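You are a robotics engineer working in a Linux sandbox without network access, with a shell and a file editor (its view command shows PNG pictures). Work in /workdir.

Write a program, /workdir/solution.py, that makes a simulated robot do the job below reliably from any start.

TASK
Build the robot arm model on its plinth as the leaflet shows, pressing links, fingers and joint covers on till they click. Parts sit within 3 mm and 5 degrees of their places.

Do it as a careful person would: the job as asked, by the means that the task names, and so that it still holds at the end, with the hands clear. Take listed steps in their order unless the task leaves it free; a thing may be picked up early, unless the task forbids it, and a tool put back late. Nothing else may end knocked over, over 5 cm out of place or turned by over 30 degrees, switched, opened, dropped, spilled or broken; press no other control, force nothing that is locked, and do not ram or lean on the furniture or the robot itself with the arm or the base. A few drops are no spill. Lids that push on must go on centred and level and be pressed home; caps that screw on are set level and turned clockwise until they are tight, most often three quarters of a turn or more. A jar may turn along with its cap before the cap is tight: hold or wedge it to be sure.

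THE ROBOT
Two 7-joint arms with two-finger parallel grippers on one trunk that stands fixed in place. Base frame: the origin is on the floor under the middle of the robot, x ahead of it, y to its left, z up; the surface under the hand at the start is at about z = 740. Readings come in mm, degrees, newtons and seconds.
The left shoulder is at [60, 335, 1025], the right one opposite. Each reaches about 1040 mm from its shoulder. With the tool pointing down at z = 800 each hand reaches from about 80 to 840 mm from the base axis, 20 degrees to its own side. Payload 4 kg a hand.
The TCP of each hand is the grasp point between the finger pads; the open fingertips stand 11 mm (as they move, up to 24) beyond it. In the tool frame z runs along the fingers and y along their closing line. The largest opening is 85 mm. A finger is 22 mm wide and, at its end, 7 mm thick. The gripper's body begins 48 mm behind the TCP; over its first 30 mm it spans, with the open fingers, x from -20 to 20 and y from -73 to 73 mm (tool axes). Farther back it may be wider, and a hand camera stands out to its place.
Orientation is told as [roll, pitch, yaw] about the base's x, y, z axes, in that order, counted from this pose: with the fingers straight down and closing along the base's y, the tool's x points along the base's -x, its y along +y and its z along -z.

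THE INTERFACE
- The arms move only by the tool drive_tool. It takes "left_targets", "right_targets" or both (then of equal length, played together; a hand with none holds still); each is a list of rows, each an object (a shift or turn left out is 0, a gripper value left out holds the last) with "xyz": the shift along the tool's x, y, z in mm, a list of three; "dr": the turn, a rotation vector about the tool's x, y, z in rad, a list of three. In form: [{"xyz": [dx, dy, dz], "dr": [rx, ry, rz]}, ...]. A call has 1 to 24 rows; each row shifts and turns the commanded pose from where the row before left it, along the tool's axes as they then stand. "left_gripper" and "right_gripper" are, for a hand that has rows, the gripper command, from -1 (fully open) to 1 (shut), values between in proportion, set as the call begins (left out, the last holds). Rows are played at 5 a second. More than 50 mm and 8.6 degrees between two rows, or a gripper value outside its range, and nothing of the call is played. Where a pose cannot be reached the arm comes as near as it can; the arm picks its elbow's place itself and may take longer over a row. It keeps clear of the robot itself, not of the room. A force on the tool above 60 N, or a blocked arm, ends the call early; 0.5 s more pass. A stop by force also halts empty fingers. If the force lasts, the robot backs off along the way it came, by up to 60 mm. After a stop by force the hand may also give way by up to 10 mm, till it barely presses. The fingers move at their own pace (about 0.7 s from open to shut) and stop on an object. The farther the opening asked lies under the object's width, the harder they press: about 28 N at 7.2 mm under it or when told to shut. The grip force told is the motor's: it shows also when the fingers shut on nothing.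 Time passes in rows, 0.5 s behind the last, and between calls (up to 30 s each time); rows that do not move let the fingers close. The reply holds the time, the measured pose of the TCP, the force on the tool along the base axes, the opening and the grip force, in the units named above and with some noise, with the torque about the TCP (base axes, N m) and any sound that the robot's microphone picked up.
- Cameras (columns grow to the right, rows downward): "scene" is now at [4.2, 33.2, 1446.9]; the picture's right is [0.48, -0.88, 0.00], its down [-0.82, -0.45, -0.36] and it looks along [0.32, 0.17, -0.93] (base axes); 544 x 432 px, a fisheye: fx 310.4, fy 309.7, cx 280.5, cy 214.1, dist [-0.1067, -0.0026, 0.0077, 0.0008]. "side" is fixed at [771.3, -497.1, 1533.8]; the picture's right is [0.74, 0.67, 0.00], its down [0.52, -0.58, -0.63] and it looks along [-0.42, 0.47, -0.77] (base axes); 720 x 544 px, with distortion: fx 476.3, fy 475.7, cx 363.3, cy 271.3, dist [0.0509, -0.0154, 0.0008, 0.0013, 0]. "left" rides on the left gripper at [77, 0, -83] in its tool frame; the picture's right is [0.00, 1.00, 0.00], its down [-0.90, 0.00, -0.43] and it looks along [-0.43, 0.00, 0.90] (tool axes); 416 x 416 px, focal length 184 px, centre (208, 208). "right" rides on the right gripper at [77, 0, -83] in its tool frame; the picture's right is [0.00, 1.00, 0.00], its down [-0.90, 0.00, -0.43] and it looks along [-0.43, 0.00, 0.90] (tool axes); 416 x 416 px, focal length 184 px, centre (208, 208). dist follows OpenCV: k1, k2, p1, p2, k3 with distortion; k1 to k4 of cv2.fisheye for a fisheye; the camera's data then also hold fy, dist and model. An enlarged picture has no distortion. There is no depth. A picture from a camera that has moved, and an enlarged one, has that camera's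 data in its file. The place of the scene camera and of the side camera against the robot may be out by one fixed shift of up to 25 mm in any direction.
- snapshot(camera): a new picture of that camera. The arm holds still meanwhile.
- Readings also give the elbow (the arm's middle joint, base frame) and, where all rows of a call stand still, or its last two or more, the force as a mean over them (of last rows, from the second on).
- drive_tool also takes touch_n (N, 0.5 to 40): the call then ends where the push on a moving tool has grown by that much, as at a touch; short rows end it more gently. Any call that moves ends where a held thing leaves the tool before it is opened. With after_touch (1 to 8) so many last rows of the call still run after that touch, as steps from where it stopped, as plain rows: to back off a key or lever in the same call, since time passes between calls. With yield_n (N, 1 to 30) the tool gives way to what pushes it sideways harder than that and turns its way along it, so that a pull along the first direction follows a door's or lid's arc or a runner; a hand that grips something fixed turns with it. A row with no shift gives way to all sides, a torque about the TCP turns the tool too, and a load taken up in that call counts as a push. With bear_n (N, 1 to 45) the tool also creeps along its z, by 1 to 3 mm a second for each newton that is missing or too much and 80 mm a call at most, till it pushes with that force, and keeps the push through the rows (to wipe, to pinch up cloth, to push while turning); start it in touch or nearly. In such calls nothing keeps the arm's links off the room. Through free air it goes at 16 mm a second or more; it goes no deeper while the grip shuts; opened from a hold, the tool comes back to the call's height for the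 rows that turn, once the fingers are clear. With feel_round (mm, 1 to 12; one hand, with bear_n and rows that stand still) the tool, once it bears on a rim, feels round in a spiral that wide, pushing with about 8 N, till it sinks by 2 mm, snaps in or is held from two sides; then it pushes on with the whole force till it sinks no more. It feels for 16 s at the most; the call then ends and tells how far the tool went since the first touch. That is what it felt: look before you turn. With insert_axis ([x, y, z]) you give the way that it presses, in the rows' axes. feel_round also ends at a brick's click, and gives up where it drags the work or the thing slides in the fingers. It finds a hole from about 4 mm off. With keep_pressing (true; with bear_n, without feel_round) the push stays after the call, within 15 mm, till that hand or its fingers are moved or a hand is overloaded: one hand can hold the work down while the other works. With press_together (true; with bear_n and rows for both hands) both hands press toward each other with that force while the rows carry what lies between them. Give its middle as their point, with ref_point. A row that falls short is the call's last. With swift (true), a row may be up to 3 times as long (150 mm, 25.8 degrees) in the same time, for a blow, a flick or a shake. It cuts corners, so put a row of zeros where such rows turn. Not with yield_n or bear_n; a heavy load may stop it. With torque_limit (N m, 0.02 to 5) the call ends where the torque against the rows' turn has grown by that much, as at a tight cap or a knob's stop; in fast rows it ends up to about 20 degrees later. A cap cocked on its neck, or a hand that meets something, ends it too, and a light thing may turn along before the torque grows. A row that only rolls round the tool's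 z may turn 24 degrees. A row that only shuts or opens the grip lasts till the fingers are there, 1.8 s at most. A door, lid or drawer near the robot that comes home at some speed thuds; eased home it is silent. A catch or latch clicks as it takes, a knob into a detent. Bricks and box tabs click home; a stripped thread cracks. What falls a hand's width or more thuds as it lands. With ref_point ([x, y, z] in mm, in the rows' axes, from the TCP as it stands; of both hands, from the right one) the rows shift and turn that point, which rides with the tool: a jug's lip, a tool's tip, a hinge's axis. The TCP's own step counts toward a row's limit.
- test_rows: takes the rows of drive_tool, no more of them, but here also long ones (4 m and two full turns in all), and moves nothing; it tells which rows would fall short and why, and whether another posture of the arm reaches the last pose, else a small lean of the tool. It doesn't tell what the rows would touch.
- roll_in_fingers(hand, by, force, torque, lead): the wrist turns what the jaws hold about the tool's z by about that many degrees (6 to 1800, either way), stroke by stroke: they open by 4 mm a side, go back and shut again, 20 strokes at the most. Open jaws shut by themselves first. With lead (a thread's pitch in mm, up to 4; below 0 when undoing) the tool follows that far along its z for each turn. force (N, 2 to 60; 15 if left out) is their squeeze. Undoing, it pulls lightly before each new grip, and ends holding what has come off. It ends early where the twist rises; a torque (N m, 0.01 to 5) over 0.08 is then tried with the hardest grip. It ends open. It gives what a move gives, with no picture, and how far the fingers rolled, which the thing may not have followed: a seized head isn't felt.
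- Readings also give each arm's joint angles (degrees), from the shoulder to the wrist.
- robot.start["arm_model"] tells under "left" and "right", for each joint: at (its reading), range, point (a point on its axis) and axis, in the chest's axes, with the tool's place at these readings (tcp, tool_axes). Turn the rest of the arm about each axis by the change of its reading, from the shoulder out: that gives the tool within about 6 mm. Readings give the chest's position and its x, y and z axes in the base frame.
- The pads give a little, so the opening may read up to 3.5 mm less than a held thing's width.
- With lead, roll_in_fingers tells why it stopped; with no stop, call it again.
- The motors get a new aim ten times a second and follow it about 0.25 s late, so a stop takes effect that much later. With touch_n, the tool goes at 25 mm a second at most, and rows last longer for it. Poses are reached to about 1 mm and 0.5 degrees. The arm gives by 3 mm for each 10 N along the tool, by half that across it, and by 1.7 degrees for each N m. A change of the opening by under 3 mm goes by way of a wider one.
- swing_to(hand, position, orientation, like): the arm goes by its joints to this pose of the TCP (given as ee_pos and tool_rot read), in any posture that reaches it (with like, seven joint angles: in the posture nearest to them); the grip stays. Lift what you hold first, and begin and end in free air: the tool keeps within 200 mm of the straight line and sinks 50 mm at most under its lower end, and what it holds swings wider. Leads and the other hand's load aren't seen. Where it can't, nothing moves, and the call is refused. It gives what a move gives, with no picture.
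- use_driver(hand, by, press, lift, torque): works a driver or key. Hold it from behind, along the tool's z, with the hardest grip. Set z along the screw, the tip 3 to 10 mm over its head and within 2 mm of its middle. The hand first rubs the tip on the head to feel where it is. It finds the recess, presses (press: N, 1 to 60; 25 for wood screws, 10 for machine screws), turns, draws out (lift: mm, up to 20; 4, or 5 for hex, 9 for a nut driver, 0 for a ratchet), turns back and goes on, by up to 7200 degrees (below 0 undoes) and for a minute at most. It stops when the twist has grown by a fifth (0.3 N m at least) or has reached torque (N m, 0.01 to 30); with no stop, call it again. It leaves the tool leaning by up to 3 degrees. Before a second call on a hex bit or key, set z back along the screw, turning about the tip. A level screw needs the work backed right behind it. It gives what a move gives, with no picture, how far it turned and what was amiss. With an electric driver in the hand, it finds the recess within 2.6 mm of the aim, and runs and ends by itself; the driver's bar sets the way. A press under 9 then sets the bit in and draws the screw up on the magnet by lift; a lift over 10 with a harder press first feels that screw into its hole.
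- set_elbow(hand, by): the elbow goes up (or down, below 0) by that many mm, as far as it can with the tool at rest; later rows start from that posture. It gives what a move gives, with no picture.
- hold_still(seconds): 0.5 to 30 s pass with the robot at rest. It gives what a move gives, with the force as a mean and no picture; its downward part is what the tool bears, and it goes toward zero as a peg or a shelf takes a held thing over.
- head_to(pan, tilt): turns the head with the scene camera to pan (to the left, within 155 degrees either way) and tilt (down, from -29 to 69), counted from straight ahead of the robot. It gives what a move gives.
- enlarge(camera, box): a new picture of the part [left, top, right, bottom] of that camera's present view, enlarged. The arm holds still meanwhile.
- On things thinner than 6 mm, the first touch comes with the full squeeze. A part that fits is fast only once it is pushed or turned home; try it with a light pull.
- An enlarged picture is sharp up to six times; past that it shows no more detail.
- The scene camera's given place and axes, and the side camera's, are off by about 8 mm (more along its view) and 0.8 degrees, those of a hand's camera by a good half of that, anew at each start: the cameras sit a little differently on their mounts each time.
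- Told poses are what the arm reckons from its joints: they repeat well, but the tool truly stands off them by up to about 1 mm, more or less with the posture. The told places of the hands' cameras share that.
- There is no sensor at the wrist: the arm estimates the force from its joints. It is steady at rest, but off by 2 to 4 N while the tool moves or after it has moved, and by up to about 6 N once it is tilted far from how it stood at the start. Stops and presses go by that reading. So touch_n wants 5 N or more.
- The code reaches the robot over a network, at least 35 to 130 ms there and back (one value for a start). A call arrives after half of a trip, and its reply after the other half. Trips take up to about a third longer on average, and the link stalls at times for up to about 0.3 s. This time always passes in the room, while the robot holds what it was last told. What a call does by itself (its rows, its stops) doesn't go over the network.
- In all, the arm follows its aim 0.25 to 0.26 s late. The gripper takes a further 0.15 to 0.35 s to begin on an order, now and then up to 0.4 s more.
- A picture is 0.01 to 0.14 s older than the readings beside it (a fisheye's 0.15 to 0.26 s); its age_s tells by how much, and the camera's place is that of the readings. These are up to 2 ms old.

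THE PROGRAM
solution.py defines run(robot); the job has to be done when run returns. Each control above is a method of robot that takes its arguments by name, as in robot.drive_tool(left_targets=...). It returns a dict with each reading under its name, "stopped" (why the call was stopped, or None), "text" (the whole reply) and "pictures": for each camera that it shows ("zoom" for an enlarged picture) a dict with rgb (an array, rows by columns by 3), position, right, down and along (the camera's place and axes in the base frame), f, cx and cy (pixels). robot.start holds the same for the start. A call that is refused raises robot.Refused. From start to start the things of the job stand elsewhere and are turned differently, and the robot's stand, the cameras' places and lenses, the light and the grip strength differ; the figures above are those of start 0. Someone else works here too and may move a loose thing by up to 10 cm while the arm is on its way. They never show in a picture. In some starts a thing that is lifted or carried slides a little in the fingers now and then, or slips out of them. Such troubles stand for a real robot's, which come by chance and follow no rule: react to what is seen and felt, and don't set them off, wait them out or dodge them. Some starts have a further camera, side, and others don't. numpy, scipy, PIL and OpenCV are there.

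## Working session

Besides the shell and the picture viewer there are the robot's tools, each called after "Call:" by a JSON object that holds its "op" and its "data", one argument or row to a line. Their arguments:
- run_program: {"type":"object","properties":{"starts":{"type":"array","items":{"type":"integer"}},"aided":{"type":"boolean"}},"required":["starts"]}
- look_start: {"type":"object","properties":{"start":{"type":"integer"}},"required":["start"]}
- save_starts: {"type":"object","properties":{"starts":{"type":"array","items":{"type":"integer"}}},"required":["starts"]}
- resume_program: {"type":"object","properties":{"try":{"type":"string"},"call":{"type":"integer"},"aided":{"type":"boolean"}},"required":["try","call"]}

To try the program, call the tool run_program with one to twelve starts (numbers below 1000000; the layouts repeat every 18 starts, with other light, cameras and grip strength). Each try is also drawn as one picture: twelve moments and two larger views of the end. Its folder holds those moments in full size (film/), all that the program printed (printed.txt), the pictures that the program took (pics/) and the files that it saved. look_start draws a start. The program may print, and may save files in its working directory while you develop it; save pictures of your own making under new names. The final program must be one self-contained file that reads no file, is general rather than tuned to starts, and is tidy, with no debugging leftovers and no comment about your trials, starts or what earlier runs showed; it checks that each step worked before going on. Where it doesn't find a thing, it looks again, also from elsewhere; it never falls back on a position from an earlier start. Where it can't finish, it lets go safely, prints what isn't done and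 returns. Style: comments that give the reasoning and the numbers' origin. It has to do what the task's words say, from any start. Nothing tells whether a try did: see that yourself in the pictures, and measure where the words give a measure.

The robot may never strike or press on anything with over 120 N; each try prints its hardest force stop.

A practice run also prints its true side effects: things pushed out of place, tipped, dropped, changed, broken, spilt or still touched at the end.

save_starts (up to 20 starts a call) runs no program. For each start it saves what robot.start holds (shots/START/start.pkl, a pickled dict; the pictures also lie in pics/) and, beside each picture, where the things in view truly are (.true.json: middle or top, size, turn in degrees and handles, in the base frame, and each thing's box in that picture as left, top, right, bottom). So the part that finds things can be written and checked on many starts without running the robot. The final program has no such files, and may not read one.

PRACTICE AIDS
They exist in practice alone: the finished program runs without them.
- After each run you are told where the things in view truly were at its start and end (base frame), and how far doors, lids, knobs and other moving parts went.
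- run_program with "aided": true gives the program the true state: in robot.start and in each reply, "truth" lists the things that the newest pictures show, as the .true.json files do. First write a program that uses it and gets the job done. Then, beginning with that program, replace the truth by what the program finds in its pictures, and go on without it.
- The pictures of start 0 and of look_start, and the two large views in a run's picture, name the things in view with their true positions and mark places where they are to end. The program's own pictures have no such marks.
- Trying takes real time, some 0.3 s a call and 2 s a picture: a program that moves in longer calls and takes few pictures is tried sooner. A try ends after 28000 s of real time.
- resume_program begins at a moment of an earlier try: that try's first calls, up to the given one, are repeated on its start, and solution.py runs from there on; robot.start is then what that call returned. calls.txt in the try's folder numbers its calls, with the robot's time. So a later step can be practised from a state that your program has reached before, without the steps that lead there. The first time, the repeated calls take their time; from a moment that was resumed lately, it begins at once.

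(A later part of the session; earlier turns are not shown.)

View /workdir/tmp/a.png

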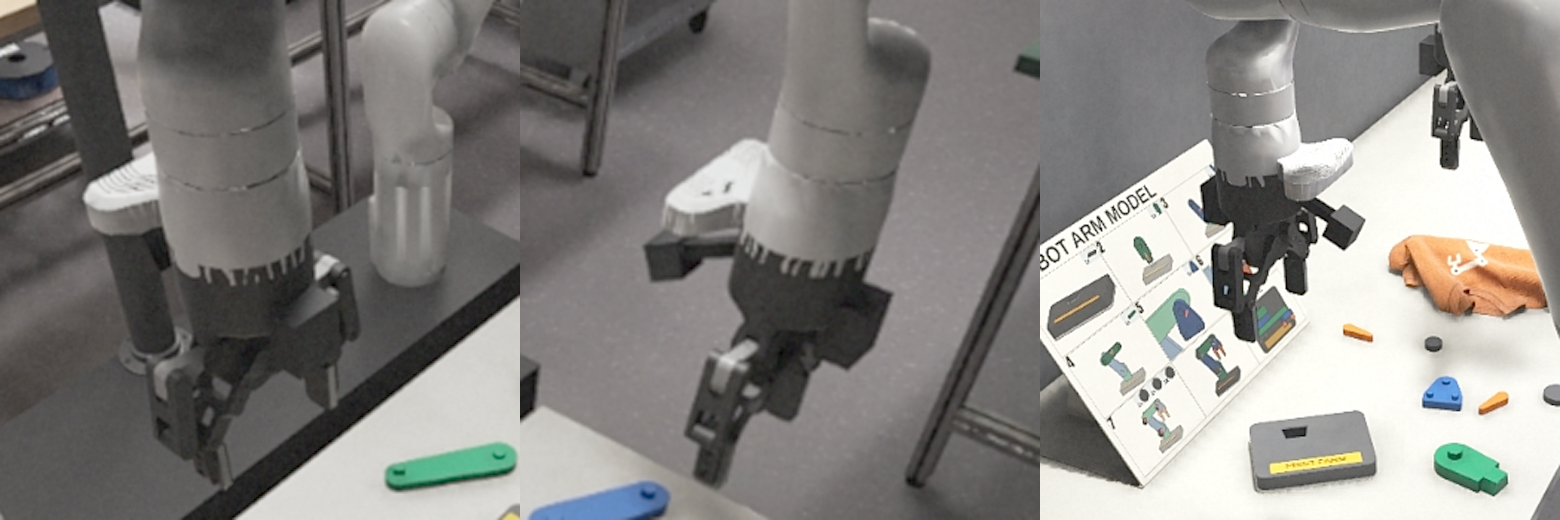

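```bash
cd /workdir; ls; wc -l src/*.py; cat src/a_head.py src/b_parts.py
```

```text
devlib.py
lib.py
mont.py
pics
rect.py
runs
shots
solution.py
src
start0
tmp
   71 src/a_head.py
  106 src/b_parts.py
  159 src/c_vision.py
   73 src/d_kin.py
   18 src/dbg.py
  130 src/e_arm.py
  557 total
import itertools

import cv2
import numpy as np
from scipy.spatial import cKDTree
from scipy.spatial.transform import Rotation

X, Y, Z = np.eye(3)
TOOL_DOWN = np.diag([-1.0, 1.0, -1.0])      # the tool's axes at roll = pitch = yaw = 0


class Trouble(Exception):
    """A step did not work; the caller looks again and tries anew."""


# --------------------------------------------------------------------------------------
# Poses: 4 x 4 matrices in mm
# --------------------------------------------------------------------------------------

def pose(R=np.eye(3), p=(0, 0, 0)):
    T = np.eye(4)
    T[:3, :3], T[:3, 3] = R, p
    return T


def shift(*p):
    return pose(p=np.ravel(p))


def turn(axis, degrees):
    return pose(cv2.Rodrigues(np.asarray(axis, float) * np.radians(degrees))[0])


def inv(T):
    return pose(T[:3, :3].T, -T[:3, :3].T @ T[:3, 3])


def apply(T, points):
    return np.asarray(points, float) @ T[:3, :3].T + T[:3, 3]


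def rotvec(T):
    return Rotation.from_matrix(T[:3, :3]).as_rotvec()


def from_six(d):
    """The pose made of a shift (mm) and a rotation vector (rad)."""
    return pose(cv2.Rodrigues(np.array(d[3:], float))[0], d[:3])


def to_six(T):
    return np.r_[T[:3, 3], rotvec(T)]


def apart(A, B):
    """Distance (mm) and angle (degrees) between two poses."""
    d = to_six(inv(A) @ B)
    return np.linalg.norm(d[:3]), np.degrees(np.linalg.norm(d[3:]))


def unit(v):
    return v / np.linalg.norm(v, axis=-1, keepdims=True)


def heading(T):
    return np.degrees(np.arctan2(T[1, 0], T[0, 0]))


def tool_pose(position, rpy):
    return pose(Rotation.from_euler("xyz", rpy, degrees=True).as_matrix() @ TOOL_DOWN, position)


# --------------------------------------------------------------------------------------
# The kit
#
# Sizes are those of the parts, measured in enlarged pictures. A part's frame has its origin
# in the mouth of its socket, x to the model's right, y up in the finished model and z out of
# its face, so a part that lies pegs up has z up and its origin on the table.
# --------------------------------------------------------------------------------------

def circle(x, y, radius, n=48):
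    a = np.arange(n) * 2 * np.pi / n
    return np.c_[x + radius * np.cos(a), y + radius * np.sin(a)]


def hull(*points):
    points = np.vstack(points)
    return points[cv2.convexHull(points.astype(np.float32), returnPoints=False)[:, 0]]


def prism(outline, z0, z1, chamfer=0.0):
    """The corners of a convex prism with chamfered ends."""
    along = unit(np.roll(outline, -1, 0) - outline)
    inward = np.c_[-along[:, 1], along[:, 0]]
    before = np.roll(inward, 1, 0)
    end = outline + chamfer * (inward + before) / (1 + np.sum(inward * before, 1))[:, None]
    rings = ((end, z0), (outline, z0 + chamfer), (outline, z1 - chamfer), (end, z1))
    return np.vstack([np.c_[ring, np.full(len(ring), z)] for ring, z in rings])


def box(x, y, z):
    return np.array(list(itertools.product(x, y, z)), float)


def surface(piece, gap=5.0):
    """Points at most about gap mm apart over a piece, taken as a prism along z."""
    outline = hull(piece[:, :2]).astype(np.float32)
    low, high = piece.min(0), piece.max(0)
    x, y, z = (np.linspace(a, b, int((b - a) / gap) + 2) for a, b in zip(low, high))
    flat = [p for p in itertools.product(x, y) if cv2.pointPolygonTest(outline, p, False) >= 0]
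    for a, b in zip(outline, np.roll(outline, -1, 0)):
        flat += list(np.linspace(a, b, int(np.linalg.norm(b - a) / gap) + 1, endpoint=False))
    return np.array([(*p, h) for p in flat for h in z[[0, -1]]])


class Kind:
    """A part's colour and shape: convex pieces, the plate first; pegs are (x, y, radius, length)."""

    def __init__(self, name, colour, outline, thick, pegs=(), more=(), foot=0.0):
        self.name, self.colour, self.thick = name, colour, thick
        self.solid = [prism(outline, foot, thick, min(0.7, thick - foot)), *more]
        self.pieces = self.solid + [prism(circle(x, y, r, 16), thick, thick + length)
                                    for x, y, r, length in pegs]
        self.corners = np.vstack(self.pieces)
        self.points = np.vstack([surface(piece) for piece in self.pieces])
        self.middle = np.r_[(self.corners.min(0) + self.corners.max(0))[:2] / 2, thick / 2]
        self.radius = np.linalg.norm((self.corners - self.middle)[:, :2], axis=1).max()


def rounded(xs, ys, radius):
    return hull(*(circle(x, y, radius) for x in xs for y in ys))


ELBOW = (-35, 92)                       # from the shoulder, on the upper arm
WRIST = (108, 22)                       # from the elbow, on the forearm
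KNUCKLES = ((-17, -35), (17, -35))      # from the wrist, on the gripper body
HOLE = (-18, 26)                        # the middle of the plinth's hole; its label is at -y
TENON = np.vstack([box((-16, 16), (-70.8, -52), (0,)), box((-12, 12), (-70.8, -52), (20,)),
                   box((-14.6, 14.6), (-72,), (1.2,)), box((-11, 11), (-72,), (18.8,))])

PLINTH = Kind("plinth", "grey", rounded((-63, 63), (-44, 44), 12), 26)
LABEL = Kind("plinth's label", "yellow", hull(box((-56, 56), (-50, -32), (0,))[:, :2]), 26, foot=26)
POST = Kind("shoulder post", "green", hull(circle(0, 0, 25.9), [(-23, -52), (23, -52)]), 20,
            [(0, 0, 10, 11)], [TENON])
UPPER = Kind("upper arm", "blue", hull(circle(0, 0, 23.9), circle(*ELBOW, 19.9)), 16,
             [(*ELBOW, 8.5, 10), (0, 0, 7.5, 7)])
FORE = Kind("forearm", "green", hull(circle(0, 0, 19.9), circle(*WRIST, 15.9)), 14,
            [(*WRIST, 7, 9), (0, 0, 7, 7)])
BODY = Kind("gripper body", "blue", hull(circle(0, 0, 15.95), rounded((-23, 23), (-41, -29), 4)), 14,
            [(*KNUCKLES[0], 4.8, 8), (*KNUCKLES[1], 4.8, 8), (0, 0, 6, 7)])
FINGER = Kind("finger", "orange", hull(circle(0, 0, 9), circle(0, -40, 4)), 12)
LARGE, MEDIUM, SMALL = (Kind(f"{size} cover", "grey", hull(circle(0, 0, radius)), 11)
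                        for size, radius in (("large", 19), ("medium", 16), ("small", 13)))
COVERS = (LARGE, MEDIUM, SMALL)


class Step:
    """A step of the leaflet: a part, its seat in the plinth's frame, and the step that bears it."""

    def __init__(self, kind, host=None, at=(0, 0), name=None):
        self.kind, self.host, self.name = kind, host, name or kind.name
        if host is None:    # upright in the hole, its shoulders on the plinth, its peg to the label
            self.seat = shift(HOLE[0], HOLE[1] + POST.thick / 2, PLINTH.thick + 52) @ turn(X, 90)
        else:
            self.seat = host.seat @ shift(*at, host.kind.thick)
        # The rearmost part on the joint's axis is the one to brace.
        self.backing = host.host if host and host.host and at == (0, 0) else host


def leaflet():
    post = Step(POST)
    upper = Step(UPPER, post)
    fore = Step(FORE, upper, ELBOW)
    body = Step(BODY, fore, WRIST)
    fingers = [Step(FINGER, body, at, f"{which} finger") for at, which in zip(KNUCKLES, ("inner", "outer"))]
    return [post, upper, fore, body, *fingers, Step(SMALL, body), Step(MEDIUM, fore), Step(LARGE, upper)]
```

```bash
cd /workdir; cat src/c_vision.py src/d_kin.py
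```

```text
# --------------------------------------------------------------------------------------
# Measuring: a known shape is fitted to the edges in pictures
# --------------------------------------------------------------------------------------

class View:
    """A picture without distortion, and the camera's pose (x right, y down, z along)."""

    def __init__(self, picture, mount_error=np.eye(4), hidden=()):
        axes = np.array([picture["right"], picture["down"], picture["along"]]).T
        self.told = pose(Rotation.from_matrix(axes).as_matrix(), picture["position"])
        self.T = self.told @ mount_error
        self.rgb = np.asarray(picture["rgb"], np.float32)
        self.f = picture["f"]
        self.centre = np.array([picture["cx"], picture["cy"]]) - 0.5    # in array indices
        self.size = np.array(self.rgb.shape[1::-1])
        self.hidden = list(hidden)      # convex pieces (base frame) that cover part of the view

    def project(self, points, T=None):
        v = apply(inv(self.T if T is None else T), points)
        return self.centre + self.f * v[..., :2] / np.maximum(v[..., 2:], 1.0)

    def rays(self, pixels):
        flat = (np.asarray(pixels, float) - self.centre) / self.f
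        return np.concatenate([flat, np.ones_like(flat[..., :1])], -1) @ self.T[:3, :3].T

    def on_level(self, pixels, z):
        rays = self.rays(pixels)
        return self.T[:3, 3] + rays * (z - self.T[2, 3]) / rays[..., 2:]

    def scale(self, point):
        """Pixels to a millimetre at that point."""
        return self.f / max(apply(inv(self.T), point)[2], 1.0)

    def sample(self, pixels):
        pixels = pixels.astype(np.float32)
        return cv2.remap(self.rgb, pixels[..., 0], pixels[..., 1], cv2.INTER_LINEAR)

    def mask(self, pieces, margin=0):
        mask = np.zeros(self.rgb.shape[:2], np.uint8)
        for piece in pieces:
            corners = cv2.convexHull(np.round(np.clip(self.project(piece), -2e4, 2e4)).astype(np.int32))
            cv2.fillConvexPoly(mask, corners, 1)
            if margin:
                cv2.polylines(mask, [corners], True, 1, 2 * margin + 1)
        return mask


def likeness(rgb, colour):
    """0 to 1: how much a pixel has that colour. Ratios of channels hold in shadow too."""
    r, g, b = np.moveaxis(rgb, -1, 0)
    lead = {"green": g - np.maximum(r, 0.8 * b + 0.2 * r),
            "blue": b - np.maximum(r, 0.7 * g + 0.3 * r),
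            "orange": np.minimum(r - b, 2 * (r - g)) * 0.6,
            "yellow": np.minimum(np.minimum(r, g) - b, 2 * g - r - b + 10)}[colour]
    return np.clip((lead / (rgb.max(-1) + 12) - 0.08) / 0.17, 0, 1)


def rim_points(view, T, kind, around=()):
    """Points (in the part's frame) on its outline in the view, and the outward normals there."""
    points, normals = [], []
    for piece in kind.solid:
        pixels = view.project(apply(T, piece))
        ring = cv2.convexHull(pixels.astype(np.float32), returnPoints=False)[:, 0]
        a, b = ring, np.roll(ring, -1)
        side = pixels[b] - pixels[a]
        length = np.linalg.norm(side, axis=1) + 1e-9
        ends = np.cumsum(length)
        spots = np.arange(1, ends[-1], np.clip(ends[-1] / 150, 2, 6))
        k = np.searchsorted(ends, spots)
        share = (1 - (ends[k] - spots) / length[k])[:, None]
        point = piece[a[k]] * (1 - share) + piece[b[k]] * share
        normal = (side / length[:, None])[k] @ np.array([[0, -1], [1, 0]])
        others = [apply(T, other) for other in kind.pieces if other is not piece]
        covered = view.mask([*others, *around, *view.hidden], 3)
        covered[:4], covered[-4:], covered[:, :4], covered[:, -4:] = 1, 1, 1, 1
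        u = np.clip(np.round(view.project(apply(T, point))), 0, view.size - 1).astype(int)
        seen = covered[u[:, 1], u[:, 0]] == 0
        points.append(point[seen])
        normals.append(normal[seen])
    return np.vstack(points), np.vstack(normals)


def find_edges(view, pixels, normals, colour, reach):
    """How far (px) along each normal the part really ends; NaN where no such edge is in reach."""
    step, depth = 0.5, 7        # each side of an edge is averaged over 7 steps of half a pixel
    s = np.arange(-round(reach / step) - depth, round(reach / step) + depth + 1) * step
    line = pixels[:, None] + s[None, :, None] * normals[:, None]
    across = (normals @ np.array([[0, 1], [-1, 0]]))[:, None]
    rgb = np.mean([view.sample(line + k * across) for k in (-1.5, 0, 1.5)], 0)
    inside = -np.log(rgb.mean(-1) + 10) if colour == "grey" else likeness(rgb, colour)
    total = np.cumsum(inside, 1) / depth
    fall = 2 * total[:, depth:-depth] - total[:, :-2 * depth] - total[:, 2 * depth:]
    rows = np.arange(len(pixels))
    best = np.argmax(fall - 0.25 * np.abs(s[depth:-depth]) / max(reach, 3), 1)
    clear = fall[rows, best] > (0.2 if colour == "grey" else 0.35)
    # The colour ratio tells which edge it is, the steepest change next to it tells where.
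    slope = np.linalg.norm(rgb[:, 2:] - rgb[:, :-2], axis=2)
    near = best[:, None] + depth - 1 + np.arange(-4, 5)
    peak = near[rows, np.argmax(slope[rows[:, None], near], 1)]
    before, at, after = (slope[rows, peak + k] for k in (-1, 0, 1))
    fine = np.clip(0.5 * (before - after) / np.minimum(before - 2 * at + after, -1e-6), -1, 1)
    found = s[peak + 1] + fine * step
    spot = pixels + found[:, None] * normals
    clear &= np.all((spot > 2) & (spot < view.size - 3), 1)
    return np.where(clear, found, np.nan)


def match(view, T, kind, reach_mm, around=()):
    """Rim points with the edge pixels found for them, and how many points were tried."""
    points, normals = rim_points(view, T, kind, around)
    if not len(points):
        return points, normals, normals, 0
    pixels = view.project(apply(T, points))
    reach = max(2.0, reach_mm * view.scale(apply(T, kind.middle)))
    off = find_edges(view, pixels, normals, kind.colour, reach)
    ok = np.isfinite(off)
    return points[ok], normals[ok], (pixels + off[:, None] * normals)[ok], len(points)


def solve_robustly(misses, d, spread, cut):
    """Gauss-Newton on misses(d) in px, with Tukey's weights; d has the given prior spread."""
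    nudge = np.diag(spread) * 1e-3
    for _ in range(4):
        miss = misses(d)
        J = np.array([misses(d + n) - miss for n in nudge]).T * 1e3
        weight = np.clip(1 - (miss / cut) ** 2, 0, 1) ** 2 / (0.5 * cut) ** 2
        normal = J.T @ (J * weight[:, None]) + np.eye(len(d))
        d = d - spread * np.linalg.solve(normal, J.T @ (weight * miss) + d / spread)
    return d


def spread_of(shifts, turns):
    return np.r_[np.broadcast_to(shifts, 3), np.radians(np.broadcast_to(turns, 3))]


def fit(kind, guess, views, spread, reach=5.0, around=(), prior=None):
    """The part's pose, and the share of its visible rim that lies on an edge (0 to 1).

    spread tells how far the pose may be from the prior (else the guess), along and about the
    part's own axes; around are other pieces, in front of which the rim is not used.
    """
    prior = guess if prior is None else prior
    d = to_six(inv(prior) @ guess)
    scale = max(view.scale(apply(guess, kind.middle)) for view in views)
    for mm in [*np.geomspace(reach, 0.6, 5), 0.5]:
        found = [match(view, prior @ from_six(d), kind, mm, around) for view in views]
        if sum(len(m[0]) for m in found) < 12:
            return guess, 0.0

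        def misses(d):
            T = prior @ from_six(d)
            return np.concatenate([np.sum((view.project(apply(T, points)) - edges) * normals, 1)
                                   for view, (points, normals, edges, _) in zip(views, found)])

        d = solve_robustly(misses, d, spread, max(1.2, 1.3 * mm * scale * min(1, mm)))
    close = np.abs(misses(d)) < max(0.8, 0.25 * scale)
    return prior @ from_six(d), close.sum() / max(sum(m[3] for m in found), 40)


# --------------------------------------------------------------------------------------
# The arms' kinematics
# --------------------------------------------------------------------------------------

class Chain:
    """One arm's joints, from robot.start["arm_model"]."""

    MARGIN = np.array([15, 8, 15, 5, 20, 10, 20])   # degrees kept from the joints' ends

    def __init__(self, model, chest):
        self.at = np.array(model["at"])
        self.range = np.array(model["range"])
        self.points = apply(chest, model["point"])
        self.axes = unit(np.array(model["axis"]) @ chest[:3, :3].T)
        self.tool = chest @ pose(Rotation.from_matrix(np.array(model["tool_axes"]).T).as_matrix(),
                                 model["tcp"])
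        self.shoulder = self.points[1]
        self.side = np.sign(self.shoulder[1])
        self.wrist = apply(inv(self.tool), self.points[5])
        self.span = np.linalg.norm(self.points[[3, 5]] - self.points[[1, 3]], axis=1)

    def forward(self, q):
        """The tool's pose, and a point on each joint's axis and that axis."""
        R, t = np.eye(3), np.zeros(3)
        points, axes = np.empty((7, 3)), np.empty((7, 3))
        for j, angle in enumerate(np.radians(q - self.at)):
            points[j], axes[j] = R @ self.points[j] + t, R @ self.axes[j]
            R = R @ cv2.Rodrigues(self.axes[j] * angle)[0]
            t = points[j] - R @ self.points[j]
        return pose(R, t) @ self.tool, points, axes

    def refine(self, goal, q):
        """Newton steps from q to the goal; joint 3, which sets the elbow, stays."""
        q, free = np.array(q, float), [0, 1, 3, 4, 5, 6]
        for _ in range(30):
            T, points, axes = self.forward(q)
            error = np.r_[(goal[:3, 3] - T[:3, 3]) / 300, rotvec(goal @ inv(T))]
            if np.abs(error).max() < 1e-3:
                return q
            J = np.hstack([np.cross(axes, T[:3, 3] - points) / 300, axes]).T[:, free]
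            step = np.degrees(J.T @ np.linalg.solve(J @ J.T + 1e-3 * np.eye(6), error))
            q[free] += step * min(1, 30 / np.abs(step).max())
        return None

    def within(self, q):
        return bool(np.all((q > self.range[:, 0] + self.MARGIN) & (q < self.range[:, 1] - self.MARGIN)))

    def solve(self, goal, near=None, elbows=(-30, -55, -5, -80, 20)):
        """Joint angles for the pose with the elbow high and a little outward, or None.

        Of the two ways to bend the wrist it takes the one nearer to the posture near.
        """
        to_wrist = apply(goal, self.wrist) - self.shoulder
        upper, lower = self.span
        bend = (to_wrist @ to_wrist - upper ** 2 - lower ** 2) / (2 * upper * lower)
        if not np.cos(np.radians(self.range[3, 1] - self.MARGIN[3])) < bend < np.cos(np.radians(25)):
            return None
        bearing = -self.side * np.degrees(np.arctan2(to_wrist[1], to_wrist[0]))
        near = self.at if near is None else near
        for elbow in elbows:
            q = np.array([bearing + elbow / 2, 45, elbow, np.degrees(np.arccos(bend)), 20, 60, 0])
            T, _, axes = self.forward(q)
            q[6] += np.degrees(rotvec(goal @ inv(T)) @ axes[6])
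            q = self.refine(goal, q)
            if q is None or abs(q[5]) < 15:         # a straight wrist is singular
                continue
            both = [(k + 180) % 360 - 180 for k in (q, np.r_[q[:4], q[4] + 180, -q[5], q[6] + 180])]
            both = [k for k in both if self.within(k)]
            if both:
                return min(both, key=lambda k: np.abs(k - near).max() + 3 * max(0, np.abs(k).max() - 140))
        return None
```

```bash
cd /workdir; cat src/e_arm.py src/dbg.py lib.py; cat mont.py; ls tmp runs shots
```

```text
# --------------------------------------------------------------------------------------
# Moving an arm and using its camera
# --------------------------------------------------------------------------------------

def tip_length(opening):
    """How far the fingertips stand beyond the TCP (11 mm open, 24 mm shut; their link swings)."""
    return float(np.interp(opening, [0, 20, 40, 60, 85], [24, 24, 22.6, 19.1, 11.2]))


def finger_pieces(opening):
    """Convex pieces (tool frame) that hold the fingers and their links."""
    tip, pieces = tip_length(opening), []
    for side in (-1, 1):
        y = side * (opening / 2 + np.array([0, 8, 15, -4, 26]))
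        pieces.append(box((-11.5, 11.5), y[[0, 1]], (tip - 38, tip)))
        pieces.append(box((-11.5, 11.5), y[[1, 2]], (tip - 50, tip - 12)))
        pieces.append(np.vstack([box((-20, 20), y[[3, 4]], (tip - 38,)),
                                 box((-20, 20), (0, side * 73), (-60,))]))
    return pieces


class Arm:
    def __init__(self, rig, name):
        self.rig, self.name = rig, name
        start = rig.robot.start
        self.chain = Chain(start["arm_model"][name],
                           pose(np.array(start["chest axes"]).T, start["chest position"]))
        self.aim = self.now()           # the commanded pose, which the rows count from
        self.lens = View(start["pictures"][name])
        self.mount = inv(self.now()) @ self.lens.told
        self.mount_error = np.eye(4)
        self.load = None                # (kind, its pose in the tool frame) of a held part

    def read(self, what):
        return np.array(self.rig.reading[f"{self.name}_{what}"], float)

    def now(self):
        return tool_pose(self.read("ee_pos"), self.read("tool_rot"))

    def opening(self):
        return float(self.read("grip_width"))

    def camera(self):
        """The camera's pose in the tool frame."""
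        return self.mount @ self.mount_error

    def drive(self, rows, opening=None, **options):
        if opening is not None:
            options[f"{self.name}_gripper"] = float(1 - 2 * np.clip(opening, 0, 85) / 85)
        return self.rig.call("drive_tool", **{f"{self.name}_targets": rows}, **options)

    def move(self, *goals, step=40.0, rest=0, opening=None, **options):
        """Straight lines through the goals, step mm a row. Returns why it stopped, or None."""
        poses = [self.aim]
        for goal in goals:
            start = poses[-1]
            d = to_six(inv(start) @ goal)
            n = max(1, int(np.ceil(np.linalg.norm(d[:3]) / step)), int(np.ceil(apart(start, goal)[1] / 8)))
            poses += [start @ from_six(d * k / n) for k in range(1, n + 1)]
        poses += [poses[-1]] * rest
        rows = [to_six(inv(a) @ b) for a, b in zip(poses, poses[1:])]
        rows = [{"xyz": d[:3].tolist(), "dr": d[3:].tolist()} for d in rows]
        for k in range(0, len(rows), 24):
            reply = self.drive(rows[k:k + 24], opening, **options)
            self.aim = poses[min(k + 24, len(rows))]
            if reply["stopped"] or "out of reach" in reply["text"]:
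                self.aim = self.now()
                return reply["stopped"] or "out of reach"
        return None

    def go(self, *goals, **options):
        """A move through free air, where any stop is trouble."""
        stop = self.move(*goals, **options)
        if stop:
            raise Trouble(f"{self.name} arm: {stop}")

    def settle(self, goal, within=0.35, step=40.0):
        """Goes to the goal and takes out what the joints' friction leaves over."""
        self.go(goal, rest=2, step=step)
        for _ in range(4):
            distance, angle = apart(self.now(), goal)
            if distance < within and angle < within:
                break
            self.go(self.aim @ inv(self.now()) @ goal, rest=2)

    def grip(self, opening):
        self.move(self.aim, opening=opening)

    def swing(self, goal, q):
        rpy = Rotation.from_matrix(goal[:3, :3] @ TOOL_DOWN).as_euler("xyz", degrees=True)
        try:
            reply = self.rig.call("swing_to", hand=self.name, position=goal[:3, 3].tolist(),
                                  orientation=rpy.tolist(), like=np.asarray(q).tolist())
        except self.rig.robot.Refused as refusal:
            raise Trouble(f"{self.name} arm: {refusal}") from None
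        self.aim = self.now() if reply["stopped"] else goal
        if reply["stopped"]:
            raise Trouble(f"{self.name} arm: {reply['stopped']}")

    def view(self, points=None, margin=8.0):
        """A picture: the whole view, or enlarged round these points and so many mm more."""
        if points is None:
            picture = self.rig.call("snapshot", camera=self.name)["pictures"][self.name]
        else:
            T, full = self.now() @ self.camera(), self.lens.size[0]
            pixels = np.clip(self.lens.project(points, T), 0, full)
            low, high = pixels.min(0), pixels.max(0)
            room = margin * self.lens.f / max(apply(inv(T), points)[:, 2].mean(), 50)
            half = np.clip((high - low).max() / 2 + room, full / 12, full / 2)      # six times at most
            centre = np.clip((low + high) / 2, half, full - half)
            window = np.r_[centre - half, centre + half].tolist()
            picture = self.rig.call("enlarge", camera=self.name, box=window)["pictures"]["zoom"]
        hidden = [apply(self.now(), piece) for piece in finger_pieces(self.opening())]
        return View(picture, self.mount_error, hidden)


class Rig:
    """The robot with its latest readings."""

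    def __init__(self, robot):
        self.robot, self.reading, self.heard = robot, dict(robot.start), ""
        self.left, self.right = Arm(self, "left"), Arm(self, "right")

    def call(self, control, **arguments):
        reply = getattr(self.robot, control)(**arguments)
        self.reading.update(reply)
        self.heard += " " + str(reply.get("heard") or "")
        return reply


# ---- dev only
import pickle as _pk, time as _tm
np.set_printoptions(precision=2,suppress=True,linewidth=170)
_call=Rig.call
_n=[0]
def _logged(self,control,**a):
    r=_call(self,control,**a); _n[0]+=1
    self.truth=r.get('truth',getattr(self,'truth',None))
    if control in('enlarge','snapshot'): return r
    h=a.get('hand') or ('left' if 'left_targets' in a else 'right')
    ex=[l[:170] for l in r['text'].split('\n') if not l.startswith(('left_','right_','chest','head','time','left joints','right joints','stopped','stops so','hardest','tru'))]
    o={k:v for k,v in a.items() if 'targets' not in k and k not in('position','orientation','like','hand','insert_axis')}
    print('   #%d %.1f %s %s'%(_n[0],r['time'],control[:5],h[0]),len(a.get(h+'_targets',[])),{k:round(v,2) for k,v in o.items()} or '',r[h+'_ee_pos'],r[h+'_tool_rot'],'F',r[h+'_force'],'w',r[h+'_grip_width'],r[h+'_gripper_force'],'q',[round(x) for x in r[h+'_joint angles']],(r['stopped'] or '')[:110],ex or '')
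    return r
Rig.call=_logged
def dump(name,o): _pk.dump(o,open(name+'.pkl','wb'))
def vd(v): return dict(rgb=v.rgb.astype(np.uint8),right=v.told[:3,0],down=v.told[:3,1],along=v.told[:3,2],position=v.told[:3,3],f=v.f,cx=v.centre[0]+.5,cy=v.centre[1]+.5,hidden=v.hidden,err=inv(v.told)@v.T)
import glob
exec(''.join(open(f).read() for f in sorted(glob.glob('/workdir/src/[a-y]_*.py'))))
import pickle,time
from mont import mont
np.set_printoptions(precision=2,suppress=True,linewidth=170)
def mkview(d,err=None): return View(d,d['err'] if err is None else err,d['hidden'])
def overlay(v,T,k,around=(),reach=0.6):
    im=(255*(v.rgb[...,::-1]/255)**.7).astype(np.uint8).copy(); S=2
    im=cv2.resize(im,None,fx=S,fy=S,interpolation=cv2.INTER_CUBIC)
    pts,_=rim_points(v,T,k,around)
    for u in v.project(apply(T,pts)): cv2.circle(im,tuple(np.round((u*S+.5)*16).astype(int).tolist()),24,(0,0,255),-1,cv2.LINE_AA,4)
    p,n,e,_=match(v,T,k,reach,around)
    if len(p):
      r=np.sum((v.project(apply(T,p))-e)*n,1)
      for u,x in zip(e,r): cv2.circle(im,tuple(np.round((u*S+.5)*16).astype(int).tolist()),20,(0,255,255) if abs(x)<1 else (255,0,255),-1,cv2.LINE_AA,4)
    return im
import sys,pickle,cv2,numpy as np
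def load(f):
    if f.endswith('.pkl'): return pickle.load(open(f,'rb'))['rgb'][...,::-1].copy()
    return cv2.imread(f)
def mont(fs,out,cols=3,size=416,gamma=1.0,flip=False):
    ims=[]
    for f in fs:
        im=load(f) if isinstance(f,str) else f
        if flip: im=im[::-1,::-1]
        s=size/max(im.shape[:2]); im=cv2.resize(im,None,fx=s,fy=s,interpolation=cv2.INTER_CUBIC if s>1 else cv2.INTER_AREA)
        im=(255*(im/255.)**gamma).astype(np.uint8)
        c=np.zeros((size,size,3),np.uint8); c[:im.shape[0],:im.shape[1]]=im[:size,:size]
        if isinstance(f,str): cv2.putText(c,f.split('/')[-1].split('.')[0],(3,14),0,0.5,(255,0,255),1)
        ims.append(c)
    while len(ims)%cols: ims.append(np.zeros_like(ims[0]))
    cv2.imwrite(out,np.vstack([np.hstack(ims[i:i+cols]) for i in range(0,len(ims),cols)]))
if __name__=='__main__':
    mont(sys.argv[5:],sys.argv[1],int(sys.argv[2]),int(sys.argv[3]),float(sys.argv[4]))
runs:
002_start0
003_start0
004_start0
005_start0
006_start0
007_start0
008_start0

shots:
0
1
10
11
12
13
14
15
16
17
2
3
4
5
6
7
8
9

tmp:
a.png
b.png
ba.pkl
ba.py
fits.pkl
r2.py
scene0.png
scene1.png
t.py
x.py
```

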